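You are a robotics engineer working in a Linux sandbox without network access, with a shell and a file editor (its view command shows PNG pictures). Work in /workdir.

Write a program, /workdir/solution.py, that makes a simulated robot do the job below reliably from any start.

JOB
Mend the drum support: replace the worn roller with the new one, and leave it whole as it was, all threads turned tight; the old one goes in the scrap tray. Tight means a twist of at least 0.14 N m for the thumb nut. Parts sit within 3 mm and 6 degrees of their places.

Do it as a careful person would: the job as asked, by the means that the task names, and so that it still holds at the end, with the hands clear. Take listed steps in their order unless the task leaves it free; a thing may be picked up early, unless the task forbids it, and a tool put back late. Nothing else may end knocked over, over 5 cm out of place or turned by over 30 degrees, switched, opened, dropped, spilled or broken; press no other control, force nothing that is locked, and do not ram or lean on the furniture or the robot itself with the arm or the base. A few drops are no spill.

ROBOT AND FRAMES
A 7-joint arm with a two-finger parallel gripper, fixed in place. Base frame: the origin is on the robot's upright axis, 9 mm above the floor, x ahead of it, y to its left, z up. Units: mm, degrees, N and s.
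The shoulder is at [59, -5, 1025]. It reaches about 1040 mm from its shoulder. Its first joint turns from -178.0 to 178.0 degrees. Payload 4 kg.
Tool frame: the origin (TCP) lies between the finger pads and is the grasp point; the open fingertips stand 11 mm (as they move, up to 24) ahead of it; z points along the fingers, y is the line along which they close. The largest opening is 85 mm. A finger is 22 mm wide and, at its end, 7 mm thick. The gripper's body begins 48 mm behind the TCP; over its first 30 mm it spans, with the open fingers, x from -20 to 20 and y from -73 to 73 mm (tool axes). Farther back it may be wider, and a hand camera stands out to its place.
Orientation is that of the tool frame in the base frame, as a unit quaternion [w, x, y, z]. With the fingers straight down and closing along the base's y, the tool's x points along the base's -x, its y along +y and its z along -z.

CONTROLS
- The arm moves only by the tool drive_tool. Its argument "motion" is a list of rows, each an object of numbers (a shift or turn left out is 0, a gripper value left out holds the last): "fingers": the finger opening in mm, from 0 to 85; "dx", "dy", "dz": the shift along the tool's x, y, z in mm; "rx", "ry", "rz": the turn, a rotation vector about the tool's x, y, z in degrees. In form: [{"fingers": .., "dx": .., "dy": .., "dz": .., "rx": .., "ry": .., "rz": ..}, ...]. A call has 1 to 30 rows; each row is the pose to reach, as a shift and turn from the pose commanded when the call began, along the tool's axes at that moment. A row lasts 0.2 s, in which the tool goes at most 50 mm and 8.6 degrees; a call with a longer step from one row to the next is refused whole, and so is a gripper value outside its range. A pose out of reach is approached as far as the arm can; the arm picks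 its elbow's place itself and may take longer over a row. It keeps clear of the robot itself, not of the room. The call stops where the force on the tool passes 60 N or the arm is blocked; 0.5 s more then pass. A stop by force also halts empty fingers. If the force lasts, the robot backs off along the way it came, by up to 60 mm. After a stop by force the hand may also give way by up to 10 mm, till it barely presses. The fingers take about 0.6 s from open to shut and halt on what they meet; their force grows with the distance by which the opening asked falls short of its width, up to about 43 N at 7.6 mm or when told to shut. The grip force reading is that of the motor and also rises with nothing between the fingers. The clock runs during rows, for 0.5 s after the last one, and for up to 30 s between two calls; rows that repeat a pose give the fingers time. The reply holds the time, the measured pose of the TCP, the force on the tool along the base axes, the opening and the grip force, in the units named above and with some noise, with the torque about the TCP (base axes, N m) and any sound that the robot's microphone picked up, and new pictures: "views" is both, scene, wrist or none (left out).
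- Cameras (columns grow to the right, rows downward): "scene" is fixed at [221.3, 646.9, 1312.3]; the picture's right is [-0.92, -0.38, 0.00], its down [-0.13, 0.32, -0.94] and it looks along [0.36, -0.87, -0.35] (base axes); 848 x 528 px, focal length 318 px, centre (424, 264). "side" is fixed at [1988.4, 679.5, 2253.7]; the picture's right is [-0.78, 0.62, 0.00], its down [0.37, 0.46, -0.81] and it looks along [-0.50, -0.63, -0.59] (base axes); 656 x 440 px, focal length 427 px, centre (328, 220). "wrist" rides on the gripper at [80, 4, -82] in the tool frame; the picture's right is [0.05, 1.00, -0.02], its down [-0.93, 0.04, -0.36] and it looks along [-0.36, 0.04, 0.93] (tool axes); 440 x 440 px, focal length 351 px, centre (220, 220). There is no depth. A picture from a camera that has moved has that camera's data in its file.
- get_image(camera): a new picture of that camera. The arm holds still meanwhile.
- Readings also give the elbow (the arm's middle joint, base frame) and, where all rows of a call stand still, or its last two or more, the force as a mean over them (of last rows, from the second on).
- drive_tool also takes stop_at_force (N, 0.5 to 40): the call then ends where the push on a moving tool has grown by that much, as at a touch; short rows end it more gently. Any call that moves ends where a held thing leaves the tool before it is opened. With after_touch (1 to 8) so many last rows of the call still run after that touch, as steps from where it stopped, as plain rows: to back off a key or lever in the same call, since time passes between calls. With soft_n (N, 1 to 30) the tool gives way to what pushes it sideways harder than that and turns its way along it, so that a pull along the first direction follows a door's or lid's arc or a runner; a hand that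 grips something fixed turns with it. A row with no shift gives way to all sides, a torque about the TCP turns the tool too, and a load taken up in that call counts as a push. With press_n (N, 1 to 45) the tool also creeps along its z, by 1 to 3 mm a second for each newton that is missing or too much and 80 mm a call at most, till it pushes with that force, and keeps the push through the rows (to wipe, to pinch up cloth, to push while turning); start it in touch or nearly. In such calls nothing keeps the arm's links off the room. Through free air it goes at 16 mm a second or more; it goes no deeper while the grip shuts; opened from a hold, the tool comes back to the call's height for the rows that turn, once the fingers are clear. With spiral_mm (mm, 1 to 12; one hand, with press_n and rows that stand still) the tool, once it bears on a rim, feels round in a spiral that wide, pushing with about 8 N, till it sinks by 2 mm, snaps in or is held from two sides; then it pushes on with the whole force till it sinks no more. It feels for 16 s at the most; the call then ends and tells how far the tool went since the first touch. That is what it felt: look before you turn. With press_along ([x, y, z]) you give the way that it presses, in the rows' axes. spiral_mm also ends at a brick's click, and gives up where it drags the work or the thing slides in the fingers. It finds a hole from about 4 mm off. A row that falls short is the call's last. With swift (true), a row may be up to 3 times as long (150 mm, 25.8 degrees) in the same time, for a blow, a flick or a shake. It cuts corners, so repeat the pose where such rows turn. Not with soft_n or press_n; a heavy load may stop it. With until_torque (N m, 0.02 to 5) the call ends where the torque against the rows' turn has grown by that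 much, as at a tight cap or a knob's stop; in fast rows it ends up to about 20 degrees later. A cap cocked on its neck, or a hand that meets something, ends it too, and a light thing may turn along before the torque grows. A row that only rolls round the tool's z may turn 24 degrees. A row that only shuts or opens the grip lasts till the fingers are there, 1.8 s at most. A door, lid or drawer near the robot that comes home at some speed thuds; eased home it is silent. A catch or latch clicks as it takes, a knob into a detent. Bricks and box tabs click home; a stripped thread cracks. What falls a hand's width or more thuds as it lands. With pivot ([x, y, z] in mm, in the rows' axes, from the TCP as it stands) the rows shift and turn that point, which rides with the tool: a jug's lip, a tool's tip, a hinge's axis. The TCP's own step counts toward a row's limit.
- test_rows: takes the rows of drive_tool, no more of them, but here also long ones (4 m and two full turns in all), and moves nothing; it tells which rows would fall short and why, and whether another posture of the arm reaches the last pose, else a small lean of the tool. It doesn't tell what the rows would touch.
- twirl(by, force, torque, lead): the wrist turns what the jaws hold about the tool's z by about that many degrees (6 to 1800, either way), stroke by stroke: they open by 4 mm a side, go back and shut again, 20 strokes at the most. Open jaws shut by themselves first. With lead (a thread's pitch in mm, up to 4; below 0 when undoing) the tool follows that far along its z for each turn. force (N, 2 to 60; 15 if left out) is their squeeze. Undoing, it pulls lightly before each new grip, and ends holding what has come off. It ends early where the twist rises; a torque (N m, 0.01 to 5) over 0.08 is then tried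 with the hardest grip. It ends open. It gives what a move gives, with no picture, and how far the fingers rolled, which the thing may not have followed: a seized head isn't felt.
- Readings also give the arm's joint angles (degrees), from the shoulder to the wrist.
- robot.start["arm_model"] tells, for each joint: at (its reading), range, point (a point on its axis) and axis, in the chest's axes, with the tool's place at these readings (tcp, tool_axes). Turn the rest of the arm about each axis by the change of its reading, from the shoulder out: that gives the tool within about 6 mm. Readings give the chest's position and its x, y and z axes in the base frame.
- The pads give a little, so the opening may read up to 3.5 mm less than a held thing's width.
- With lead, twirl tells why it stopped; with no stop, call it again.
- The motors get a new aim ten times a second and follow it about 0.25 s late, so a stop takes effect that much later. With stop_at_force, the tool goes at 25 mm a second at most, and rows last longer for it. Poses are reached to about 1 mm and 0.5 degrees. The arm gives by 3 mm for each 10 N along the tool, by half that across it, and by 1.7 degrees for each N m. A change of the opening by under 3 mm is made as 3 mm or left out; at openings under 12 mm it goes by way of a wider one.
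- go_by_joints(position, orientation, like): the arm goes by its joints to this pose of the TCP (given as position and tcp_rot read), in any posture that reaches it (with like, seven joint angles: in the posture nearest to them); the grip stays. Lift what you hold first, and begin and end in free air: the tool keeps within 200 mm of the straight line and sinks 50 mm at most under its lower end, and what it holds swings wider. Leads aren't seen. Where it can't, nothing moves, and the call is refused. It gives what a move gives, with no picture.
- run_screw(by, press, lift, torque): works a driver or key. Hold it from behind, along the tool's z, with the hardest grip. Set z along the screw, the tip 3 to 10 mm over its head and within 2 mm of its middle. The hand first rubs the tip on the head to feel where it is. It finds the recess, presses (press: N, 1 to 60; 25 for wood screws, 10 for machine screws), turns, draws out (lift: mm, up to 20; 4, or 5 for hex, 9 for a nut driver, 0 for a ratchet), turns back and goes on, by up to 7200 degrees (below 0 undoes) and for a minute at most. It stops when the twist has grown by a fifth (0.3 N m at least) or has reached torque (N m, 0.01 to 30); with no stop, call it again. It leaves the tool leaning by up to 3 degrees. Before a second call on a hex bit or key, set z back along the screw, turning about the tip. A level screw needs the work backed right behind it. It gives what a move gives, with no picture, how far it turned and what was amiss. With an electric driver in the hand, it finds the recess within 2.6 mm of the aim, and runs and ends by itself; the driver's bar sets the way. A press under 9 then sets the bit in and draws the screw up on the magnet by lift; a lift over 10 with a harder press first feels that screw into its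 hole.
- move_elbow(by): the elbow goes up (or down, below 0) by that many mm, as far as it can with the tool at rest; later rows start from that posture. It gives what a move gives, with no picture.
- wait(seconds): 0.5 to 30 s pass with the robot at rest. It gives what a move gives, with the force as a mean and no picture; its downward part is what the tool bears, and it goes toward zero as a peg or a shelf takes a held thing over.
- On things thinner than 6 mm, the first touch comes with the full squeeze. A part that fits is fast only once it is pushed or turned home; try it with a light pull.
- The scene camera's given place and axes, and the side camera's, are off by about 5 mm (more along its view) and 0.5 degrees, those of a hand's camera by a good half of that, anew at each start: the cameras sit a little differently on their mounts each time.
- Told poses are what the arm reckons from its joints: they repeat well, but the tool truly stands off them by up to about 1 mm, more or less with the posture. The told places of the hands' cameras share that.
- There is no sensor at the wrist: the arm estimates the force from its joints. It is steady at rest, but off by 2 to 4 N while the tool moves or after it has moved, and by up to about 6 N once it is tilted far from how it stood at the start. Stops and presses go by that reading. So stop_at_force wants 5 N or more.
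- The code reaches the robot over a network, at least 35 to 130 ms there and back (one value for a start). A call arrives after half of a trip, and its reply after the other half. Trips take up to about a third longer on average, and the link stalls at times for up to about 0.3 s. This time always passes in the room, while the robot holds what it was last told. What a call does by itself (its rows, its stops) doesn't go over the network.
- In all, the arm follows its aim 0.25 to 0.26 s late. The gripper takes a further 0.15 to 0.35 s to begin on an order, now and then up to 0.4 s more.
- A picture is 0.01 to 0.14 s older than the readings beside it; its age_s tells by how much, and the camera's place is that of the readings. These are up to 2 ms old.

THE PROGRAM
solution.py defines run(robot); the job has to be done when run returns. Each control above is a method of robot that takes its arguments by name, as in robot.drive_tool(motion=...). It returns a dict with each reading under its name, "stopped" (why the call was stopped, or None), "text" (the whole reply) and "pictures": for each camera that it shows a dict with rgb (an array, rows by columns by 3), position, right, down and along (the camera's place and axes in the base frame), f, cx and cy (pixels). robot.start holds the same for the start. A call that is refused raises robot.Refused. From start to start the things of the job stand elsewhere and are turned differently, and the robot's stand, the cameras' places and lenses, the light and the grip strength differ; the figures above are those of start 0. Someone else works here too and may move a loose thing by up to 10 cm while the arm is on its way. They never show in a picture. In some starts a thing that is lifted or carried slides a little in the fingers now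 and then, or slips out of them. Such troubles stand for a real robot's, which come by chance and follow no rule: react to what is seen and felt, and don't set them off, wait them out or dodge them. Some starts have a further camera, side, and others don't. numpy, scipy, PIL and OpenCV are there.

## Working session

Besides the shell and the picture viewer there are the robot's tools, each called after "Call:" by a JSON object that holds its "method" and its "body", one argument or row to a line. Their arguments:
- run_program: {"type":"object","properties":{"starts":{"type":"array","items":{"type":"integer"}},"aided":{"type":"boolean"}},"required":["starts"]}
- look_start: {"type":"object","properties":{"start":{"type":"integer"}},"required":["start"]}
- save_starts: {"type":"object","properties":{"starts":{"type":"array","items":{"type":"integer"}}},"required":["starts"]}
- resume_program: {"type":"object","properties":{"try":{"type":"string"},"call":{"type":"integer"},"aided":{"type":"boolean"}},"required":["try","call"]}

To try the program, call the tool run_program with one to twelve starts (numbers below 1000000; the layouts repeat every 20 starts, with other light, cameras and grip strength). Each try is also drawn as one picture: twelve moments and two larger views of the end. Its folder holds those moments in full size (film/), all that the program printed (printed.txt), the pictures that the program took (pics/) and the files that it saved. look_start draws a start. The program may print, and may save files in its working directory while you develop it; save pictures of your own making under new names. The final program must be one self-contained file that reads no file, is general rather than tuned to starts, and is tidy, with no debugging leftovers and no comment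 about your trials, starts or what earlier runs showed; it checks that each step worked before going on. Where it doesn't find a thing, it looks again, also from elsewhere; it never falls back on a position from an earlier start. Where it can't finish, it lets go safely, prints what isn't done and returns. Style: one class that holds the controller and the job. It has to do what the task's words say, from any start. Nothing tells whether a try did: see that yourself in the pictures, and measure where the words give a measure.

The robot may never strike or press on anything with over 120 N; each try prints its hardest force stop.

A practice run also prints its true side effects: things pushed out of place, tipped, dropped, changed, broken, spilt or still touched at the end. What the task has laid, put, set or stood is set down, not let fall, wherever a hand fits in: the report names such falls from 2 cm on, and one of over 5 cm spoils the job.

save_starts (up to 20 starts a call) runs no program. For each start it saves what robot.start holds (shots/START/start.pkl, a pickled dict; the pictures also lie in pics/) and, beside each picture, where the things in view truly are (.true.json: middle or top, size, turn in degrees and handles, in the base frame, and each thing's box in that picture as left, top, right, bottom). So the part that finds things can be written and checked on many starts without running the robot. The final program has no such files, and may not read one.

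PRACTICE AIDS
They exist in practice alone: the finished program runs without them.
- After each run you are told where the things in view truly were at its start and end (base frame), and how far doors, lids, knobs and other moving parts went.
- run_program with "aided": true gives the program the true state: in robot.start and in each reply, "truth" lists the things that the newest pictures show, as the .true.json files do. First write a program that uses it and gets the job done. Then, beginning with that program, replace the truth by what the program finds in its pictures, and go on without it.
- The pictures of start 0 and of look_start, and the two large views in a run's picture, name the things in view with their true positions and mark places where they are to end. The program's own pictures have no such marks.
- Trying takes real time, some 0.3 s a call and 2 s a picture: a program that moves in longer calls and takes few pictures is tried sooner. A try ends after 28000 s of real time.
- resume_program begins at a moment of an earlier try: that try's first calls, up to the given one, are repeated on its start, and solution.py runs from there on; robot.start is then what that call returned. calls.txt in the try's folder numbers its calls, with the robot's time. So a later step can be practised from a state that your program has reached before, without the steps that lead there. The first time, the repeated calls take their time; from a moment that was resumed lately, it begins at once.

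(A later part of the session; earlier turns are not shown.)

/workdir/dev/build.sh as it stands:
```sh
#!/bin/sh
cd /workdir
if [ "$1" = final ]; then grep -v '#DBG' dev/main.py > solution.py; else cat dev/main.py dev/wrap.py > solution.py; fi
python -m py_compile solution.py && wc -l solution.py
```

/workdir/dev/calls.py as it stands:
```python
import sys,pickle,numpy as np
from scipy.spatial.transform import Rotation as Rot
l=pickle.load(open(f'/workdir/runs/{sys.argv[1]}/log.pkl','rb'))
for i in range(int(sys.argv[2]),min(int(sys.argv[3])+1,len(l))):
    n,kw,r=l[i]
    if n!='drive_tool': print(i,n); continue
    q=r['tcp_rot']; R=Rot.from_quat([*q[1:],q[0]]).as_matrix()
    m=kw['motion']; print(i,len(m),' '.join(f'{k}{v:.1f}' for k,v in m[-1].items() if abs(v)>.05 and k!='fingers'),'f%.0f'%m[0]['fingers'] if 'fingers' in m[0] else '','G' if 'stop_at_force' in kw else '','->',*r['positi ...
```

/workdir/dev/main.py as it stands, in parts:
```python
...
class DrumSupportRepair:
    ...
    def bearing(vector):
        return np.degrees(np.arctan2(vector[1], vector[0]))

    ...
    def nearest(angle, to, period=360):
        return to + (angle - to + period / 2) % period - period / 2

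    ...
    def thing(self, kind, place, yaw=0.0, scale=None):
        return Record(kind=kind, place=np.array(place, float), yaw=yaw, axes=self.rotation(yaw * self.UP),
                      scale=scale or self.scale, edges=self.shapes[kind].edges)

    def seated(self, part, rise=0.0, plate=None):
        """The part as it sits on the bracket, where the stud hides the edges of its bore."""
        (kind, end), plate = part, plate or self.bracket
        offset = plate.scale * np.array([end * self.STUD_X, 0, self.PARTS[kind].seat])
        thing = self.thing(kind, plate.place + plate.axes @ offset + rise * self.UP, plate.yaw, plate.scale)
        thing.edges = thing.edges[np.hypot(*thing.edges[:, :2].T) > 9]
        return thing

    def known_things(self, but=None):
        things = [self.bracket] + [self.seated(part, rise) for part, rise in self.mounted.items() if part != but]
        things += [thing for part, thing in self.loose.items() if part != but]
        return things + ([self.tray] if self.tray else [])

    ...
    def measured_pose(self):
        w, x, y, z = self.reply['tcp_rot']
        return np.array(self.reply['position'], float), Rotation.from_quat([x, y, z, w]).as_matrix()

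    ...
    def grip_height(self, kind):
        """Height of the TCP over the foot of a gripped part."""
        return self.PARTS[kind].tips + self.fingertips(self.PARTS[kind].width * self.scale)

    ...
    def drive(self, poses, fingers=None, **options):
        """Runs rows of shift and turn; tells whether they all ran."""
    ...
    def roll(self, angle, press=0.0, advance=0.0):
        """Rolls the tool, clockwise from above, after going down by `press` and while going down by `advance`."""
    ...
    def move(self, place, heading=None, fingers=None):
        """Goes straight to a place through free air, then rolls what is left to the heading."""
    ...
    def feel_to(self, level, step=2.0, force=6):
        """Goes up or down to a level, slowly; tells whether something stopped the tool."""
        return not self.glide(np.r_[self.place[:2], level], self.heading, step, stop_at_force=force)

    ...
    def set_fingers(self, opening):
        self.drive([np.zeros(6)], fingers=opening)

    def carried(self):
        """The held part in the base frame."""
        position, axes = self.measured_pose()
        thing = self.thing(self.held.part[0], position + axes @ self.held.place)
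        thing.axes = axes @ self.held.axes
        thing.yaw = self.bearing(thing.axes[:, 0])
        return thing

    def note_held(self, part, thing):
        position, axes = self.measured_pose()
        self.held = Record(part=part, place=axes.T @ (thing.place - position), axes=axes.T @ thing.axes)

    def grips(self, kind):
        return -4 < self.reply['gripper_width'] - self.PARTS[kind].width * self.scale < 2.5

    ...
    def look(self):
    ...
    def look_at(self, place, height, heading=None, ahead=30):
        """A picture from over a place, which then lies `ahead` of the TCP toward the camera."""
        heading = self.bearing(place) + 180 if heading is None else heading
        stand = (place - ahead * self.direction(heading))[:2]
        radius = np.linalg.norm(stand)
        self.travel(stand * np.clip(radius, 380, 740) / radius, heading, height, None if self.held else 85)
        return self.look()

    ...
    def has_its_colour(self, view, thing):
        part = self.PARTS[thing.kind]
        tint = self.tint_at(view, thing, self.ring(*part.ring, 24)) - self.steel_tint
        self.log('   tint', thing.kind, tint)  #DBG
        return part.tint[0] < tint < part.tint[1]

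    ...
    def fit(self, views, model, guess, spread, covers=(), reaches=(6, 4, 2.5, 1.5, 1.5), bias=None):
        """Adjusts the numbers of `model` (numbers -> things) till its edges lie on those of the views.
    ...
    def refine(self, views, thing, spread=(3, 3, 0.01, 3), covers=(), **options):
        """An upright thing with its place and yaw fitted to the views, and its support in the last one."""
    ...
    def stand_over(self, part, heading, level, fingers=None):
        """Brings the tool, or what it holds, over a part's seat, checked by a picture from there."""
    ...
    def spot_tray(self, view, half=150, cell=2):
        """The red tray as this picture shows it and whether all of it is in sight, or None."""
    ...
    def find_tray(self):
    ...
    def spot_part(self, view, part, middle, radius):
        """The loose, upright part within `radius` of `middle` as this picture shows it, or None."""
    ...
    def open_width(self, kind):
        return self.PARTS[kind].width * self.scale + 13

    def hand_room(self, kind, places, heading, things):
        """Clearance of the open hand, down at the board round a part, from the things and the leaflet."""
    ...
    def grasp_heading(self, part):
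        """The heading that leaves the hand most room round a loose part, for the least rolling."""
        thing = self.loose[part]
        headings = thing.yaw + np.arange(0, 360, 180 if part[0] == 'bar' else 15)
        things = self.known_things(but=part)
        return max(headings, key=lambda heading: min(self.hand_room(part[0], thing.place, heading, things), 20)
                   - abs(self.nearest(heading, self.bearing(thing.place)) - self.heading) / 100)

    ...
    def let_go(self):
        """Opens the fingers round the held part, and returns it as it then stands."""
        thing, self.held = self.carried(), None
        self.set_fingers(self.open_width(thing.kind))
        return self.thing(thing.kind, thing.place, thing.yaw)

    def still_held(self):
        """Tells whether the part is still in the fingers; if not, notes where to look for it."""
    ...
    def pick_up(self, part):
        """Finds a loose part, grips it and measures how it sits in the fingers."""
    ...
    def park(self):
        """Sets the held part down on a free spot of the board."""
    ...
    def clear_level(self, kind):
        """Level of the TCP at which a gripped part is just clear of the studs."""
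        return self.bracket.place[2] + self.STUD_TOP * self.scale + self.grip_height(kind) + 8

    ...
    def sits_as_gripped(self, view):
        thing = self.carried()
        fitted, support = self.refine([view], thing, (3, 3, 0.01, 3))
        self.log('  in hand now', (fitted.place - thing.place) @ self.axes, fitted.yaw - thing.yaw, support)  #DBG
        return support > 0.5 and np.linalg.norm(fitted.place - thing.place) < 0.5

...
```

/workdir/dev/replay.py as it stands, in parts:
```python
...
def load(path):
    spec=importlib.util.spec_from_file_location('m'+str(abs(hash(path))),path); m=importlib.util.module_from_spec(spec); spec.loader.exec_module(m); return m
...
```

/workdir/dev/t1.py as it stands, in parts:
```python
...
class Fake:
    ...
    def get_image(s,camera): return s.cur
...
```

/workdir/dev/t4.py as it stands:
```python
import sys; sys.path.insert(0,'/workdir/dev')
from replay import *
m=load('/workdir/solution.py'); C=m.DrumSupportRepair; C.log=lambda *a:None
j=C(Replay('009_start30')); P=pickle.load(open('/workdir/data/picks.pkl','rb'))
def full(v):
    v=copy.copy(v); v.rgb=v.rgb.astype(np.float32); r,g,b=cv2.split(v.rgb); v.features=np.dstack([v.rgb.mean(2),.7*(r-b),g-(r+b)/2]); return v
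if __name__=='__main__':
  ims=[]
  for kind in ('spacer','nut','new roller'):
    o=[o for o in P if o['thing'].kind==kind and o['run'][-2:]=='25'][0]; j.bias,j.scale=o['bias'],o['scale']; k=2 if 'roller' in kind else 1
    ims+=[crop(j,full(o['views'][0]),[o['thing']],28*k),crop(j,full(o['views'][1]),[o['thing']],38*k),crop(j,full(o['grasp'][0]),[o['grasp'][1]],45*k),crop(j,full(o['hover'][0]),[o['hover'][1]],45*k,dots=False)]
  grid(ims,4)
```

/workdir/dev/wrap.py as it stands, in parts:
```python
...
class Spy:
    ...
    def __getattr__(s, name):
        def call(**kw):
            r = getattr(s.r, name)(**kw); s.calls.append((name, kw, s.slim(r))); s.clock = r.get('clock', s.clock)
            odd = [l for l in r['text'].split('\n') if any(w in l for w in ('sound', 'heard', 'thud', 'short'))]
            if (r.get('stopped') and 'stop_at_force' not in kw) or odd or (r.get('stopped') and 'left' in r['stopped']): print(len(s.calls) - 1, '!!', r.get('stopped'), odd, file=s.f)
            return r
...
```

View /tmp/m.png

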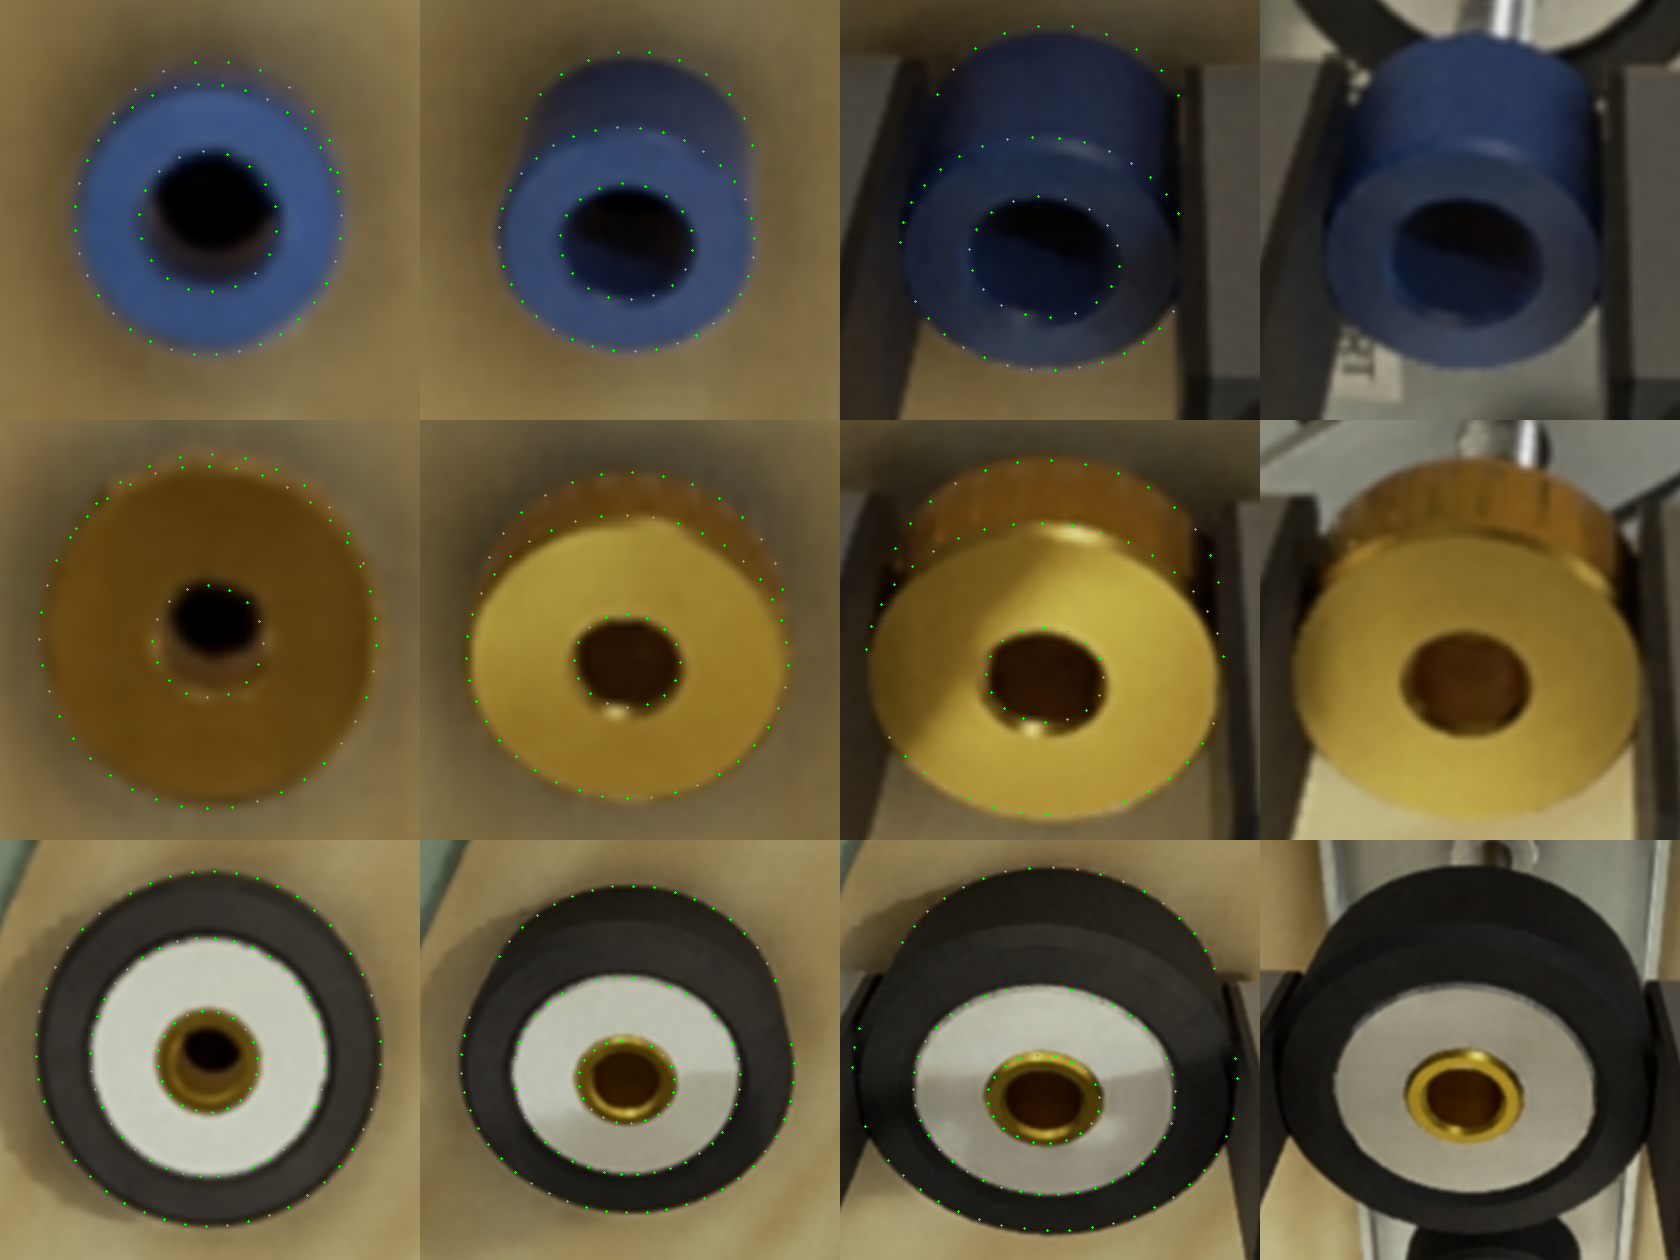

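```bash
cd /workdir && cat > dev/t5.py <<'EOF'
from t4 import *
ring=C.ring
def edges(kind,d):
    E=[ring(d[0],d[1],48,facing=-1),ring(d[0],d[2],48,facing=1),ring(d[3],d[4],18)]
    if len(d)>5: E.append(ring(d[5],d[6],40))
    return np.vstack(E)
for kind,d0 in (('spacer',[11,15.5,.5,5.7,15.7]),('nut',[14,15.4,6.8,4.6,15.7]),('new roller',[27.85,20,2,8,21.5,18.85,21])):
    R={}
    for o in P:
        if o['thing'].kind!=kind: continue
        j.bias,j.scale=o['bias'],o['scale']; V=[full(v) for v in o['views']]+[full(o['grasp'][0])]
        def model(n):
            t=j.thing(kind,[n[0],n[1],o['board']]); t.edges=edges(kind,n[2:]); return [t]
        n,s=j.fit(V[:2],model,[*o['thing'].place[:2],*d0],[2,2]+[3]*len(d0),reaches=(3,2,2,1.5,1.5))
        R.setdefault(o['run'][-2:],[]).append(np.r_[n[2:],s])
    for k,v in R.items(): print(kind,k,len(v),np.mean(v,0),np.std(v,0)[:3])
EOF
cd dev && python t5.py; cd ..; for s in 20 21 22 25 26 30; do grep -e 'touch error' -e calibrated runs/009_start$s/log.txt | cut -c1-140; python - <<E
import pickle
l=pickle.load(open('runs/009_start$s/log.pkl','rb'))
print([(t['name'],t['size'],t['foot_top_z']) for t in l[0][2]['truth'] if t['name'] in ('roller bracket','keeper bar','thumb nut')])
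E
grep -e "pull" -e "turned.* -" runs/009_start$s/log.txt | awk '{ if ($3=="pull") printf "[pull %s] ", $4; else printf "%d@%s ", $6,$9 } END {print ""}'; done
```

```text
spacer 20 1 [10.92 14.86 -0.02  5.78 15.81  0.94  0.98] [0. 0. 0.]
spacer 25 1 [10.86 15.39  0.49  5.46 15.39  0.83  0.95] [0. 0. 0.]
spacer 26 6 [10.77 15.56  0.34  5.24 15.42  0.92  0.95] [0.04 0.41 0.49]
nut 20 5 [13.84 15.23  5.52  4.61 15.08  0.95  0.95] [0.13 0.51 0.66]
nut 25 5 [13.85 14.61  4.97  4.52 14.32  0.96  0.98] [0.12 0.27 0.26]
new roller 20 3 [27.86 20.01  2.05  8.53 21.1  18.82 20.62  1.    0.99] [0.03 0.15 0.27]
new roller 25 1 [27.92 19.67  1.25  8.49 20.51 18.98 19.96  1.    1.  ] [0. 0. 0.]
new roller 26 5 [27.71 20.46  2.48  8.41 21.59 18.97 21.26  1.    1.  ] [0.03 0.09 0.41]
19 t27  calibrated [  1.56  -2.31  -1.61  -0.07   0.07  -0.27 527.7  172.43 735.65 -55.44   0.99  -0.2    0.5 ] [0.99 0.97 0.94 0.95 0.94 0.
23 t36  touch error -1.71 [-0.8, 0.1, -0.5]
[('roller bracket', [248.0, 89.0, 76.0], [734.0, 810.0]), ('keeper bar', [175.0, 24.0, 18.0], [790.0, 808.0]), ('thumb nut', [28.0, 28.0, 16.0], [795.0, 811.0]), ('thumb nut', [28.0, 28.0, 16.0], [796.0, 812.0])]
-320@0.54 -320@1.65 -320@2.84 -320@4.02 -235@4.91 -320@5.93 [pull -9.30] -320@6.87 [pull -1.00] -320@-0.40 -320@0.70 -320@1.91 -320@2.73 -320@4.05 -185@5.08 -320@5.74 [pull -7.90] -320@6.73 [pull -1.90] 320@6.20 320@5.90 320@4.80 320@3.66 320@2.46 311@1.53 11@0.39 11@0.38 11@0.62 11@0.75 11@0.47 11@0.35 11@0.22 120@0.11 11@-0.31 11@-0.02 11@0.04 11@-0.30 11@-0.31 320@6.20 320@6.22 320@5.02 320@3.99 320@2.82 320@1.82 136@0.93 11@0.34 11@0.15 11@0.32 11@0.16 11@0.09 11@0.13 11@0.00 120@-0.07 11@-0.35 11@-0.15 11@-0.37 
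22 t33  calibrated [  -1.15   -0.88    0.26   -0.17    0.09   -0.02  404.24 -316.72  737.2   -87.69    0.96    2.34   -0.27] [0.94 0.97 0.94
26 t41  touch error -2.55 [-0.2, 0.8, 3.2]
[('roller bracket', [240.0, 86.0, 73.0], [735.0, 808.0]), ('keeper bar', [169.0, 23.0, 17.0], [788.0, 806.0]), ('thumb nut', [27.0, 27.0, 15.0], [796.0, 812.0]), ('thumb nut', [27.0, 27.0, 15.0], [794.0, 809.0])]
-320@-0.84 -320@0.11 -320@1.59 -320@2.27 -320@3.44 -320@4.31 -320@5.54 [pull -4.40] -320@6.51 [pull -5.70] -320@7.54 [pull -1.40] -320@1.82 -320@2.84 -320@3.89 -119@5.11 -320@5.51 [pull -9.10] -320@6.73 [pull -9.00] -320@7.56 [pull -1.10] 
19 t24  calibrated [ -3.49  -2.15  -1.43  -0.03   0.13  -0.24 616.6  173.35 752.42 -34.97   0.95   1.35   1.58] [0.98 0.92 0.97 0.92 0.96 0.
23 t31  touch error -0.12 [-0.3, 0.5, 2.0]
[('roller bracket', [236.0, 85.0, 72.0], [753.0, 824.0]), ('keeper bar', [166.0, 23.0, 17.0], [806.0, 823.0]), ('thumb nut', [26.0, 26.0, 15.0], [812.0, 827.0]), ('thumb nut', [26.0, 26.0, 15.0], [813.0, 828.0])]
-320@1.92 -320@2.88 -320@4.02 -125@5.04 -320@5.34 [pull -9.80] -320@6.44 [pull -0.90] -320@1.64 -320@2.53 -320@3.48 -248@4.63 -320@5.47 [pull -6.80] -320@6.48 [pull 1.60] 
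17 t20  calibrated [   1.92    0.63    1.34    0.1     0.04    0.14  479.16 -131.9   743.16  -85.08    0.98   -0.34   -0.09] [0.99 0.95 0.96
21 t27  touch error -0.65 [-1.2, 0.3, 0.6]
[('roller bracket', [246.0, 89.0, 75.0], [743.0, 818.0]), ('keeper bar', [173.0, 24.0, 18.0], [798.0, 816.0]), ('thumb nut', [28.0, 28.0, 16.0], [804.0, 820.0]), ('thumb nut', [28.0, 28.0, 16.0], [804.0, 820.0])]
-320@-0.28 -320@0.64 -320@1.97 -320@2.81 -320@4.13 -147@5.16 -320@5.71 [pull -8.10] -320@6.79 [pull -2.10] -320@-0.35 -320@0.80 -320@1.72 -320@2.78 -320@4.09 -148@5.16 -320@5.61 [pull -8.50] -320@6.64 [pull 0.00] 320@6.15 320@5.83 320@4.60 320@3.59 320@2.51 303@1.49 11@0.67 11@0.64 11@0.44 11@0.09 11@0.04 120@0.27 11@-0.35 11@0.09 11@-0.19 11@0.05 320@6.15 320@6.17 320@5.04 320@3.96 320@2.82 320@1.73 120@0.64 11@-0.05 11@-0.24 11@-0.40 11@-0.20 11@-0.24 11@-0.32 11@-0.40 120@-0.08 11@-0.55 
17 t19  calibrated [ -1.63  -0.03   0.36   0.11  -0.16  -0.65 470.56 406.85 741.06 -50.63   0.94   1.16   1.51] [0.97 0.93 0.95 0.92 0.93 0.
21 t28  touch error -3.47 [0.0, 1.1, 1.7]
[('roller bracket', [236.0, 85.0, 72.0], [738.0, 810.0]), ('keeper bar', [166.0, 23.0, 17.0], [791.0, 808.0]), ('thumb nut', [26.0, 26.0, 15.0], [798.0, 813.0]), ('thumb nut', [26.0, 26.0, 15.0], [798.0, 813.0])]
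-320@1.27 -320@2.36 -320@3.23 -320@4.32 -320@5.48 [pull -0.40] -320@1.22 -320@2.30 -320@3.46 -287@4.50 -320@5.50 [pull -3.00] 
18 t21  calibrated [  0.1    3.97   3.15  -0.12  -0.14  -0.34 243.07 512.76 741.83   6.08   0.95   0.79   1.  ] [0.88 0.9  0.9  0.9  0.96 0.
22 t30  touch error -6.33 [-0.8, 0.0, 1.4]
[('roller bracket', [240.0, 86.0, 73.0], [736.0, 809.0]), ('keeper bar', [169.0, 23.0, 17.0], [790.0, 807.0]), ('thumb nut', [27.0, 27.0, 15.0], [796.0, 812.0]), ('thumb nut', [27.0, 27.0, 15.0], [796.0, 812.0])]
```

```bash
cd /workdir && cat > dev/nuts.py <<'EOF'
import sys,pickle,numpy as np
run=sys.argv[1]; l=pickle.load(open(f'/workdir/runs/{run}/log.pkl','rb')); pos=None; out=''
for i,(n,kw,r) in enumerate(l):
    if 'position' in r: pos=np.array(r['position'])
    if n=='drive_tool' and abs(kw['motion'][-1]['rz'])>50 and r['grasp_force']>5 and kw['motion'][-1]['dz']!=0 or n=='drive_tool' and abs(kw['motion'][-1]['rz'])>250 and r['grasp_force']>5:
        out+=' <%d: %d Fz%.1f L%.1f>'%(i,kw['motion'][-1]['rz'],r['wrist_force'][2],np.hypot(*r['wrist_force'][:2]))
    elif r['pictures'] and r.get('truth') and out.endswith('>'):
        N=[t for t in r['truth'] if t['name']=='thumb nut' and np.hypot(*(t['centre'][:2]-pos[:2]))<5]; B=[t for t in r['truth'] if t['name']=='roller bracket']
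        out+=' z%d,%d y%d t%d'%(*(np.array(N[0]['foot_top_z'])-B[0]['foot_top_z'][0]),(N[0]['yaw']-B[0]['yaw']+180)%360-180,N[0]['tilt']) if N and B and r is not None and np.hypot(*(pos[:2]-N[0]['centre'][:2]))<5 and pos[2]-N[0]['centre'][2]<28 else '\n'
print(out)
EOF
python dev/nuts.py 009_start21; python dev/nuts.py 009_start20;  python dev/nuts.py 009_start26; grep -h -i -A1 twirl runs/00[345]_start3/printed.txt | cut -c1-330 | head -20
```

```text
 <48: -320 Fz-0.7 L3.4> z60,75 y-50 t0 <58: -320 Fz-0.5 L1.9> z61,76 y-90 t0 <68: -320 Fz-1.1 L4.0> z62,77 y-132 t0 <78: -320 Fz-1.4 L1.7> z63,78 y-171 t0 <88: -320 Fz-0.1 L3.6> z64,79 y150 t0 <98: -320 Fz-2.0 L2.2> z65,80 y105 t0 <108: -320 Fz0.5 L5.5> z66,81 y68 t0 <120: -320 Fz0.1 L0.8> z67,82 y29 t0 <132: -320 Fz2.2 L2.1>
 <158: -320 Fz-1.4 L3.6> z62,78 y72 t0 <168: -320 Fz-0.2 L4.8> z64,79 y28 t0 <178: -320 Fz-1.4 L3.8> z65,80 y-10 t0 <186: -119 Fz-1.0 L2.2> z65,80 y109 t0 <196: -320 Fz-3.4 L5.2> z66,81 y69 t0 <208: -320 Fz-0.9 L4.6> z67,82 y23 t0 <220: -320 Fz2.1 L3.6>
 <284: 59 Fz-1.4 L1.7>
 <303: 68 Fz-0.8 L0.4>

 <49: -320 Fz0.4 L2.3> z63,79 y-150 t0 <59: -320 Fz-0.4 L3.6> z65,80 y171 t0 <69: -320 Fz-0.6 L4.7> z66,82 y123 t0 <79: -320 Fz-1.6 L1.6> z67,83 y85 t0 <89: -235 Fz0.2 L0.8> z68,83 y-41 t0 <99: -320 Fz-1.1 L3.2> z69,85 y-87 t0 <111: -320 Fz-1.6 L0.9>
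 <139: -320 Fz-1.0 L0.4> z63,78 y-43 t0 <146: -320 Fz-3.4 L2.7> z64,80 y-82 t0 <156: -320 Fz-4.0 L2.7> z65,81 y-131 t0 <166: -320 Fz-4.3 L3.6> z66,82 y-170 t0 <176: -320 Fz0.0 L3.5> z67,83 y148 t0 <182: -185 Fz0.4 L3.3> z68,83 y-26 t0 <192: -320 Fz-2.5 L2.0> z69,85 y-73 t0 <204: -320 Fz-1.3 L2.1>
 <275: 68 Fz-3.4 L1.3>
 <440: 320 Fz1.2 L1.9> z68,84 y-45 t0 <450: 320 Fz-0.3 L3.4> z67,83 y-5 t0 <460: 320 Fz-0.2 L1.7> z66,82 y34 t0 <470: 320 Fz0.1 L5.0> z65,80 y78 t0 <480: 320 Fz1.4 L3.2> z63,79 y117 t0 <488: 311 Fz-1.2 L2.4> z62,78 y165 t0 <554: 120 Fz-0.9 L1.4> z62,78 y-33 t0 <706: 320 Fz1.7 L2.5> z68,84 y-165 t0 <716: 320 Fz-1.0 L2.1> z67,83 y-126 t0 <726: 320 Fz0.1 L1.3> z66,82 y-77 t0 <736: 320 Fz-1.0 L0.8> z65,80 y-37 t0 <746: 320 Fz-1.8 L1.8> z63,79 y12 t0 <754: 320 Fz0.6 L1.9> z62,78 y51 t0 <764: 136 Fz0.3 L3.4> z62,78 y-83 t0 <838: 120 Fz-1.1 L2.1> z61,77 y151 t0
 <43: -320 Fz2.6 L2.5> z61,76 y160 t0 <50: -320 Fz2.0 L1.9> z62,77 y115 t0 <57: -320 Fz-0.2 L4.2> z63,78 y77 t0 <66: -320 Fz2.2 L2.6> z64,79 y36 t0 <73: -320 Fz1.1 L2.9>
 <103: -320 Fz1.1 L1.7> z61,76 y154 t0 <113: -320 Fz2.2 L3.0> z62,77 y116 t0 <123: -320 Fz1.2 L2.7> z63,78 y75 t0 <133: -287 Fz-0.9 L2.0> z64,79 y1 t0 <143: -320 Fz0.7 L2.1>
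 <212: 78 Fz0.0 L3.3>
```

```bash
cd /workdir && cat > dev/twist.py <<'EOF'
import sys,pickle,numpy as np
for run in sys.argv[1:]:
  l=pickle.load(open(f'/workdir/runs/{run}/log.pkl','rb')); out=run
  for line in open(f'/workdir/runs/{run}/log.txt'):
    w=line.split()
    if 'STEP tighten' in line: out+='\n  '
    if len(w)>2 and (w[2]=='twist' or w[2]=='turned' and 20<float(w[5])<319):
        i=int(w[0]); pos=np.array(l[i][2]['position'])
        k=next((k for k in range(i,len(l)) if l[k][2]['pictures']),None); y=''
        if k and l[k][2].get('truth'):
            T=l[k][2]['truth']; N=[t for t in T if t['name']=='thumb nut' and np.hypot(*(t['centre'][:2]-pos[:2]))<5]; B=[t for t in T if t['name']=='roller bracket']
            if N and B: y='y%d b%d'%((N[0]['yaw']-B[0]['yaw']+180)%360-180,B[0]['yaw'])
        out+=(' [%s (%.2f) %s]'%(w[3],l[i-1][2]['wrist_torque'][2],y) if w[2]=='twist' else ' <%s %s>'%(w[5],y))
  print(out)
EOF
python dev/twist.py 009_start20 009_start25; python dev/calls.py 009_start20 572 584
```

```text
009_start20
   <311.21 y165 b-57> [0.02 (-0.17) y154 b-57] [-0.01 (0.05) y143 b-57] [0.03 (-0.16) y132 b-57] [-0.04 (-0.12) y121 b-57] [-0.11 (-0.15) y110 b-57] [-0.01 (-0.18) y99 b-57] [-0.01 (-0.06) y88 b-57] <120.00 y-33 b-57> [-0.11 (-0.09) y-43 b-57] [0.11 (-0.03) y-55 b-57] [0.05 (-0.09) y-65 b-57] [0.13 (0.03) y-76 b-57] [0.03 (0.03) y-79 b-57] [0.23 (0.12) y-89 b-57]
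   <136.27 y-83 b-57> [-0.05 (-0.14) y-94 b-57] [-0.03 (-0.07) y-105 b-57] [-0.03 (-0.03) y-116 b-57] [-0.02 (0.00) y-127 b-57] [-0.17 (-0.17) y-138 b-57] [0.16 (0.05) y-149 b-57] [-0.15 (-0.08) y-160 b-57] <120.00 y151 b-58> [0.15 (0.09) y151 b-58] [0.05 (0.07) y151 b-57] [0.41 (0.30) ]
009_start25
   <303.52 y155 b-85> [0.02 (0.04) y144 b-85] [0.03 (0.06) y133 b-85] [-0.01 (0.01) y122 b-85] [0.04 (0.05) y110 b-85] [-0.01 (0.08) y99 b-85] [0.01 (0.02) y88 b-85] [0.00 (-0.01) y77 b-85] <120.00 y-46 b-85> [0.02 (-0.01) y-56 b-86] [0.01 (-0.06) y-67 b-86] [0.09 (0.12) y-78 b-86] [0.24 (0.26) y-89 b-86]
   <120.00 y-70 b-86> [-0.01 (0.00) y-82 b-85] [-0.01 (-0.05) y-93 b-85] [0.04 (0.05) y-104 b-85] [-0.01 (0.07) y-115 b-85] [0.01 (0.04) y-126 b-85] [0.04 (-0.04) y-137 b-85] [0.00 (0.07) y-148 b-85] <120.00 y175 b-85> [0.20 (0.20) ]
572 1  f0  -> 491.0 227.9 823.7 y-46.1 ln 0.0 -0.3 F 0.7 1.2 0.4 T 0.03 w 27.6 
573 2 dz0.8 rz11.0   -> 490.9 227.9 823.7 y-57.2 ln -0.0 -0.3 F -0.5 -0.3 1.1 T -0.03 w 27.6 
574 1  f41  -> 490.6 227.9 822.4 y-57.2 ln -0.0 -0.3 F 0.4 0.4 -2.1 T -0.14 w 40.8 
575 1 dz-0.8 f41  -> 490.7 228.0 823.8 y-57.2 ln 0.1 -0.1 F 0.7 0.5 -1.7 T -0.17 w 40.8 
576 get_image
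577 1  f0  -> 490.7 228.0 823.8 y-57.2 ln -0.0 -0.3 F 0.8 0.5 -1.5 T -0.17 w 27.6 
578 2 dz0.8 rz11.0   -> 490.7 228.0 823.8 y-68.0 ln -0.1 -0.1 F -0.6 0.8 -0.4 T -0.09 w 27.6 
579 1  f41  -> 490.5 228.0 822.6 y-68.0 ln -0.0 -0.3 F 0.9 0.9 -1.2 T -0.14 w 40.8 
580 1 dz-0.8 f41  -> 490.7 228.2 823.8 y-68.0 ln -0.1 -0.1 F 1.4 1.0 -1.2 T 0.02 w 40.8 
581 get_image
582 1  f0  -> 490.6 228.2 823.8 y-68.0 ln -0.1 -0.1 F 1.4 0.9 -1.2 T 0.0 w 27.6 
583 2 dz0.8 rz11.0   -> 490.6 228.2 823.8 y-78.9 ln -0.1 -0.1 F -1.0 0.1 1.9 T 0.03 w 27.6 
584 1  f41  -> 490.5 227.9 822.7 y-79.4 ln -0.1 -0.1 F 0.4 -0.6 -0.3 T -0.1 w 40.8 
```

```bash
cd /workdir && cat > dev/ed.py <<'EOF'
import re
class Ed:
    def __init__(s): s.s=open('/workdir/dev/main.py').read()
    def rep(s,a,b):
        assert s.s.count(a)==1,(s.s.count(a),a); s.s=s.s.replace(a,b)
    def fn(s,name,new):
        m=re.search(r'^(    @staticmethod\n)?    def %s\(.*?(?=^    def |^    @|^    # -----|^\ndef run)'%name,s.s,re.S|re.M); assert m,name
        s.s=s.s[:m.start()]+(new.strip('\n')+'\n\n' if new else '')+s.s[m.end():]
    def save(s): open('/workdir/dev/main.py','w').write(s.s)
EOF
cat > /tmp/e1.py <<'EOF'
import sys; sys.path.insert(0,'/workdir/dev')
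from ed import Ed
e=Ed()
e.rep("STUD_X, STUD_TOP, PITCH, THREAD = 70.0, 76.0, 1.25, 6.25","STUD_X, STUD_TOP, PITCH = 70.0, 76.0, 1.25")
e.rep("""    TIGHT = 0.19                    # twist that a nut must be felt to bear; the job asks for 0.14
    STROKE = 320                    # longest roll of the wrist in one grip
""","""    TIGHT = 0.18                    # twist that a nut must be felt to bear; the job asks for 0.14
""")
e.rep("""tool has to lean
""","""tool has to lean
    SWING = 150                     # how far the wrist rolls with ease, either way from camera outward
""")
e.rep("""        self.steel_tint = 0.0
""","""        self.thread = {}            # nut -> height over its seat at which it came off
        self.steel_tint = 0.0
""")
e.rep("ring(8, 21.5, 20)]","ring(8.45, 21.4, 20)]")
e.rep("[ring(11, 16, 36), ring(5.7, 16, 18), ring(11, 0, 24, facing=1)]","[ring(10.9, 15.5, 40, facing=-1), ring(10.9, 0.5, 40, facing=1), ring(5.5, 15.7, 18)]")
e.rep("[ring(14, 16, 40), ring(4.6, 16, 16), ring(14, 6.8, 32, facing=1)]","[ring(13.9, 15.5, 48, facing=-1), ring(13.9, 6.2, 48, facing=1), ring(4.6, 15.5, 16)]")
e.rep("""        if self.reply['stopped']:
            self.adopt""","""        if self.reply['stopped'] or 'out of reach' in self.reply['text']:
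            self.adopt""")
e.rep("def roll(self, angle, press=0.0, advance=0.0):","def roll(self, angle, press=0.0, advance=0.0, **options):")
e.rep("for k in shares])","for k in shares], **options)")
e.rep("""                    return
        raise RuntimeError(f"the arm was stopped on its way ({self.reply['stopped']})")""","""                    return
            if not self.reply['stopped']:
                self.reply = self.robot.move_elbow(by=200)
        raise RuntimeError('the arm could not get where it had to go')""")
e.rep("""        heading = self.nearest(heading, self.bearing(place) + np.clip(self.heading - self.bearing(self.place), -10, 10))
        self.move(np.r_[place[:2], self.bracket.place[2] + height], heading, fingers)""",
"""        self.move(np.r_[place[:2], self.bracket.place[2] + height], self.nearest(heading, self.bearing(place)), fingers)

    def inward(self, place):
        \"\"\"The nearest easy heading at a place that has the camera on the robot's side, looking out.\"\"\"
        return self.bearing(place) + np.copysign(self.SWING, self.heading - self.bearing(self.place))""")
e.fn('centre_on','''
    def centre_on(self, place, yaw=None, tolerance=0.4):
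        """Brings the held part, or else the TCP, over a place; each move errs anew, so corrections are damped."""
        for attempt in range(3):
            position = self.carried().place if self.held else self.measured_pose()[0]
            axes = self.carried().axes if self.held else self.measured_pose()[1]
            miss = place - position
            twist = 0 if yaw is None else self.nearest(yaw - self.bearing(axes[:, 0]), 0, 180)
            if np.linalg.norm(miss[:2]) < tolerance and abs(twist) < 0.7 * tolerance:
                return
            shift = 0.4 * miss if attempt else miss + 0.5 * (self.measured_pose()[0] - self.place)
            self.move(self.place + shift * [1, 1, 0], self.heading + twist * (0.4 if attempt else 1))
''')
e.rep("""        picture = self.robot.get_image(camera='wrist')['pictures']['wrist']
""","""        self.drive([np.zeros(6)], views='wrist')
        picture = self.reply['pictures']['wrist']
""")
e.rep("heading = self.bearing(place) + 180 if heading is None else heading","heading = self.inward(place) if heading is None else heading")
e.rep("""                winding = 180 if self.heading > self.bearing(self.place) else -180
                self.move(radius * out + (max(self.BENCH_LEVELS) + 320) * self.UP, azimuth + winding, 85)""",
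"""                self.move(radius * out + (max(self.BENCH_LEVELS) + 320) * self.UP, self.inward(out), 85)""")
e.rep("'tray': ([np.zeros((0, 10))], [(0, 56, 44, 2, 29)]),","'tray': ([np.zeros((0, 10))], [(0, 50, 50, 7, 29)]),")
e.rep("""        border = cv2.dilate((~seen).astype(np.uint8), np.ones((5, 5)), borderValue=1)
""","")
e.rep("""            if by_board and 20 < cell * min(sides) < 115 and 50 < cell * max(sides) < 145:
                whole = cell * min(sides) > 68 and not border[outline[:, 0, 1], outline[:, 0, 0]].any()""",
"""            if by_board and cell * min(sides) > 20 and 50 < cell * max(sides) < 145:
                whole = cell * min(sides) > 90 and min(sides) > 0.92 * max(sides)""")
e.rep("return self.thing('tray', place, angle + (90 if sides[0] < sides[1] else 0)), whole","return self.thing('tray', place, angle), whole")
e.rep('"""The red tray as','"""The square, red tray as')
e.rep("for ahead in (60, 80, 40):","for ahead in (45, 45, 65):")
e.rep("""                if whole and np.linalg.norm(self.tray.place - place) < 40:
                    return""","""                if whole and np.linalg.norm(self.tray.place - place) < 40:
                    return view""")
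e.rep("""                found = self.spot_tray(self.look_at(place, self.OVERVIEW, self.bearing(place), ahead))""",
"""                view = self.look_at(place, self.OVERVIEW, self.bearing(place), ahead)
                found = self.spot_tray(view)""")
e.fn('grasp_heading','''
    def awkwardness(self, place, heading):
        """Cost, in mm of clearance, of the roll to a heading and of a wrist wound past its easy range."""
        winding = self.nearest(heading - np.degrees(np.arctan2(place[..., 1], place[..., 0])), 0)
        return np.abs(winding - self.heading + self.bearing(self.place)) / 100 + 8 * (np.abs(winding) > self.SWING)

    def roomiest_heading(self, thing, step, things):
        """The heading, in steps from the thing's yaw, that leaves the hand most room round it."""
        return max(thing.yaw + np.arange(0, 360, step), key=lambda heading: min(
            self.hand_room(thing.kind, thing.place, heading, things), 20) - self.awkwardness(thing.place, heading))
''')
e.rep("- abs(self.nearest(heading, self.bearing(self.place)) - self.heading) / 200","- self.awkwardness(places, heading)")
e.rep("""            last, heading = self.loose[part], self.grasp_heading(part)
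""","""            last = self.loose[part]
            heading = self.roomiest_heading(last, 180 if kind == 'bar' else 15, self.known_things(but=part))
""")
e.rep("""            thing, support = self.refine([above, self.look()], thing, (3, 3, 5, 3), reaches=(8, 6, 4, 2.5, 1.5, 1.5))
            self.log(' pick', part, thing.place, thing.place[2] - board, thing.yaw, support)  #DBG
""","""            views = [above, self.look()]
            thing, support = self.refine(views, thing, (3, 3, 5, 3), reaches=(8, 6, 4, 2.5, 1.5, 1.5))
            self.log(' pick', part, thing.place, thing.place[2] - board, thing.yaw, support)  #DBG
            if abs(thing.place[2] - board) < 2.7:
                thing, support = self.refine(views, self.thing(kind, np.r_[thing.place[:2], board], thing.yaw))
""")
e.rep("        self.centre_on(place)\n        level = self.place[2] + place[2]","        self.centre_on(place, tolerance=2)\n        level = self.place[2] + place[2]")
e.fn('draw_off','''
    def height_on_stud(self, view, part):
        """How far over its seat the picture shows a part on its stud; infinite if it is not there."""
        seat = self.seated(part)
        others = [self.seated(other, rise) for other, rise in self.mounted.items() if other != part]
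        fits = [self.refine([view], self.seated(part, rise), (0.6, 0.6, 2, 0.5), [self.bracket, *others],
                            reaches=(3, 2, 1.5, 1.5)) for rise in np.arange(0, 13, 1.5)]
        thing, support = max(fits, key=lambda fit: fit[1])
        self.log('  on stud', part, thing.place - seat.place, support)  #DBG
        return thing.place[2] - seat.place[2] if support > 0.6 and self.has_its_colour(view, thing) else np.inf

    def along_bracket(self):
        return self.nearest(self.bracket.yaw, self.bearing(self.bracket.place))

    def is_on_stud(self, part):
        """Looks whether a part that is not in the fingers rests on its stud, and notes where it is."""
        view = self.stand_over(part, self.along_bracket(), self.clear_level(part[0]), 85)
        rise = self.height_on_stud(view, part)
        if rise < self.thread.get(part, 0) + 2.5:
            self.loose.pop(part, None)
            self.mounted[part] = rise if part[0] == 'nut' else 0
        else:
            self.mounted.pop(part, None)
            self.loose.setdefault(part, self.seated(part))
        return part in self.mounted

    def draw_off(self, part):
        """Lifts the gripped part off its stud; tells whether it is off."""
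        start, level = self.place[2], self.clear_level(part[0])
        if all(self.feel_to(level, step=4, force=7) for _ in range(2)) and self.grips(part[0]):
            self.log(' binds', part, self.place[2] - start, self.reply['wrist_force'])  #DBG
            self.feel_to(start)
            self.let_go()
            return False
        del self.mounted[part]
        self.rise()
        return self.still_held() or not self.is_on_stud(part)
''')
e.rep("""            heading = self.nearest(self.bracket.yaw, self.bearing(self.bracket.place))
            self.stand_over(part, heading, self.clear_level(kind), self.open_width(kind))""","""            self.stand_over(part, self.along_bracket(), self.clear_level(kind), self.open_width(kind))""")
e.rep("""(3, 3, 0.01, 3))
        self.log('  in hand now'""","""(1, 1, 0.01, 2), reaches=(3, 2, 1.5, 1.5))
        self.log('  in hand now'""")
e.rep("return support > 0.5 and np.linalg.norm(fitted.place - thing.place) < 0.5","return support > 0.55 and np.linalg.norm(fitted.place - thing.place) < 0.7")
e.fn('lower_onto_stud','''
    def lower_onto_stud(self, part):
        """Lowers the held part till it rests on its seat or thread, feeling round where it is stopped early."""
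        seat, rest = self.seated(part), self.thread.get(part, 0)
        offsets = [np.zeros(3)] * 2 + [*self.ring(0.9, 0, 6)[:, :3], *self.ring(1.8, 0, 8)[:, :3]]
        for attempt, offset in enumerate(offsets):
            self.centre_on(seat.place + offset, seat.yaw if part[0] == 'bar' else None)
            level = self.place[2] + seat.place[2] + rest - self.carried().place[2]
            if self.place[2] < level + 22 or not self.feel_to(level + 4, step=2.5):
                self.feel_to(level - 6, step=1.2)
            rise = self.carried().place[2] - seat.place[2]
            self.log(' lower', part, offset[:2], 'rise', rise, rest, (self.carried().place - seat.place)[:2], self.reply['wrist_force'])  #DBG
            if not self.grips(part[0]):
                return False
            if rise > rest + 2 and attempt % 3 == 0 and not self.sits_as_gripped(view := self.look()):
                rise = self.height_on_stud(view, part)
                if rise > rest + 2:
                    return False
            if rise < rest + 2:
                self.mounted[part] = rise if part[0] == 'nut' else 0
                return True
            self.move(self.place + 3 * self.UP)
        return False
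''')
e.fn('bring_to_stud','''
    def bring_to_stud(self, part):
        """Fetches a loose part and slides it on to its stud; one that shifts in the fingers is gripped anew."""
        kind = part[0]
        for _ in range(8):
            self.pick_up(part)
            heading = self.bearing(self.seated(part).place) + self.SWING if kind == 'nut' else self.along_bracket()
            if kind == 'bar':
                heading += self.heading - self.carried().yaw
            view = self.stand_over(part, heading, self.clear_level(kind))
            if self.grips(kind) and self.sits_as_gripped(view) and self.lower_onto_stud(part):
                return
            self.rise()
            if self.still_held():
                self.park()
            elif self.is_on_stud(part):
                return
        raise RuntimeError(f'the {kind} could not be put on')
''')
e.fn('put_on','''
    def put_on(self, part):
        for _ in range(3):
            self.bring_to_stud(part)
            if self.held:
                self.let_go()
            if self.is_on_stud(part):
                return
        raise RuntimeError(f'the {part[0]} does not sit in its place')
''')
e.fn('grip_nut','''
    def straddle_nut(self, nut, winding):
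        """Puts the open fingers round a nut on its stud, and measures how high it stands."""
        heading = self.bearing(self.seated(nut).place) + winding
        for _ in range(4):
            place = self.seated(nut, self.mounted[nut]).place + self.grip_height('nut') * self.UP
            near = np.linalg.norm(self.place - place) < 6
            self.stand_over(nut, heading, place[2] if near else self.clear_level('nut'), self.open_width('nut'))
            place = self.seated(nut, self.mounted[nut]).place + self.grip_height('nut') * self.UP
            self.centre_on(place, tolerance=0.55)
            if self.place[2] < place[2] + 3:
                return
            self.feel_to(place[2], step=5)
        raise RuntimeError('the fingers could not get round a thumb nut')
''')
e.fn('turn_nut','''
    def turn_nut(self, nut, angle, press=0.0, firm=False):
        """Turns a nut (clockwise above zero) along its thread; the light grip slips before the bracket turns."""
        if not self.held:
            self.set_fingers(0 if firm else self.PARTS['nut'].width * self.scale - 5)
            if not self.grips('nut'):
                raise RuntimeError('a thumb nut was not felt where it was seen')
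            self.note_held(nut, self.seated(nut, self.mounted[nut]))
        rise = max(self.mounted[nut] - angle / 360 * self.PITCH * self.scale, 0)
        self.roll(angle, press, max(self.mounted[nut], 0) - rise, **({} if firm else {'until_torque': 0.38}))
        self.log(' turned', nut, angle, 'from rise', self.mounted[nut], self.reply['wrist_force'], self.reply['wrist_torque'][2], self.reply['grasp_force'])  #DBG
        self.mounted[nut] = rise
''')
e.fn('unscrew','''
    def comes_free(self, idle_force):
        """Tries the gripped nut with a light pull."""
        start = self.place
        for lift in (3, 6):
            self.move(start + lift * self.UP)
            self.log(' pull', self.reply['wrist_force'][2] - idle_force)  #DBG
            if self.reply['wrist_force'][2] < idle_force - 3.2:
                self.move(start - self.UP)
                return False
        return True

    def unscrew(self, nut):
        """Undoes a nut stroke by stroke and lifts it off."""
        before, idle_forces = np.inf, []
        for _ in range(22):
            self.straddle_nut(nut, -self.SWING)
            angle, rise = 2 * self.SWING, self.mounted[nut]
            if rise < min(before + 0.4, 2):
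                self.turn_nut(nut, -30, press=1, firm=True)
                self.let_go()
                angle -= 30
            near_the_end = rise > 3.5 and bool(idle_forces)
            self.turn_nut(nut, -angle, press=-1 if near_the_end else 0)
            self.thread[nut], before = self.mounted[nut], rise
            if near_the_end and self.comes_free(np.median(idle_forces)) and self.draw_off(nut):
                return
            if self.held:
                self.let_go()
                idle_forces.append(self.reply['wrist_force'][2])
        raise RuntimeError('a thumb nut could not be undone')
''')
e.fn('bears_twist','''
    def bears_twist(self, nut):
        """Tries the nut with short, firm turns; the twist is the drop of the torque as the fingers open."""
        self.straddle_nut(nut, self.SWING)
        twists = []
        while len(twists) < 3 or (len(twists) < 10 and max(twists[-3:]) > 0.08):
            self.turn_nut(nut, 11, firm=True)
            torque = self.reply['wrist_torque'][2]
            self.let_go()
            twists.append(torque - self.reply['wrist_torque'][2])
            self.log(' twist', twists[-1])  #DBG
            if sum(twist > self.TIGHT for twist in twists) >= 2 or twists[-1] > 1.6 * self.TIGHT:
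                return True
        return False
''')
e.fn('screw_on','''
    def screw_on(self, nut):
        """Starts a nut on its stud, runs it down and checks that it is both home and tight."""
        self.bring_to_stud(nut)
        for _ in range(22):
            if not self.held:
                self.straddle_nut(nut, self.SWING)
            left = self.mounted[nut] / (self.PITCH * self.scale) * 360 + 80
            self.turn_nut(nut, np.clip(left, 100, 2 * self.SWING), press=0.8)
            self.let_go()
            if left < 2 * self.SWING and self.bears_twist(nut) and self.mounted[nut] < 1.5:
                self.rise()
                return
        raise RuntimeError('a thumb nut could not be tightened')
''')
e.rep("""        self.find_tray()
        thing = self.spot_part(self.look(), part,""","""        thing = self.spot_part(self.find_tray(), part,""")
e.rep("< (35, 22)).all()","< 28).all()")
e.rep("""            heading = self.nearest(self.tray.yaw + 90, self.bearing(self.bracket.place) + 180, 180)
""","""            others = [thing for thing in self.known_things() if thing is not self.tray]
            heading = self.roomiest_heading(self.thing(part[0], self.tray.place, self.tray.yaw), 90, others)
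""")
e.save()
EOF
python /tmp/e1.py && sed -i "s/('sound', 'heard', 'thud', 'short')/('sound', 'heard', 'thud', 'out of reach')/" dev/wrap.py && dev/build.sh && python -m pyflakes solution.py 2>&1 | head
```

```text
1168 solution.py
python3.13: No module named pyflakes
```

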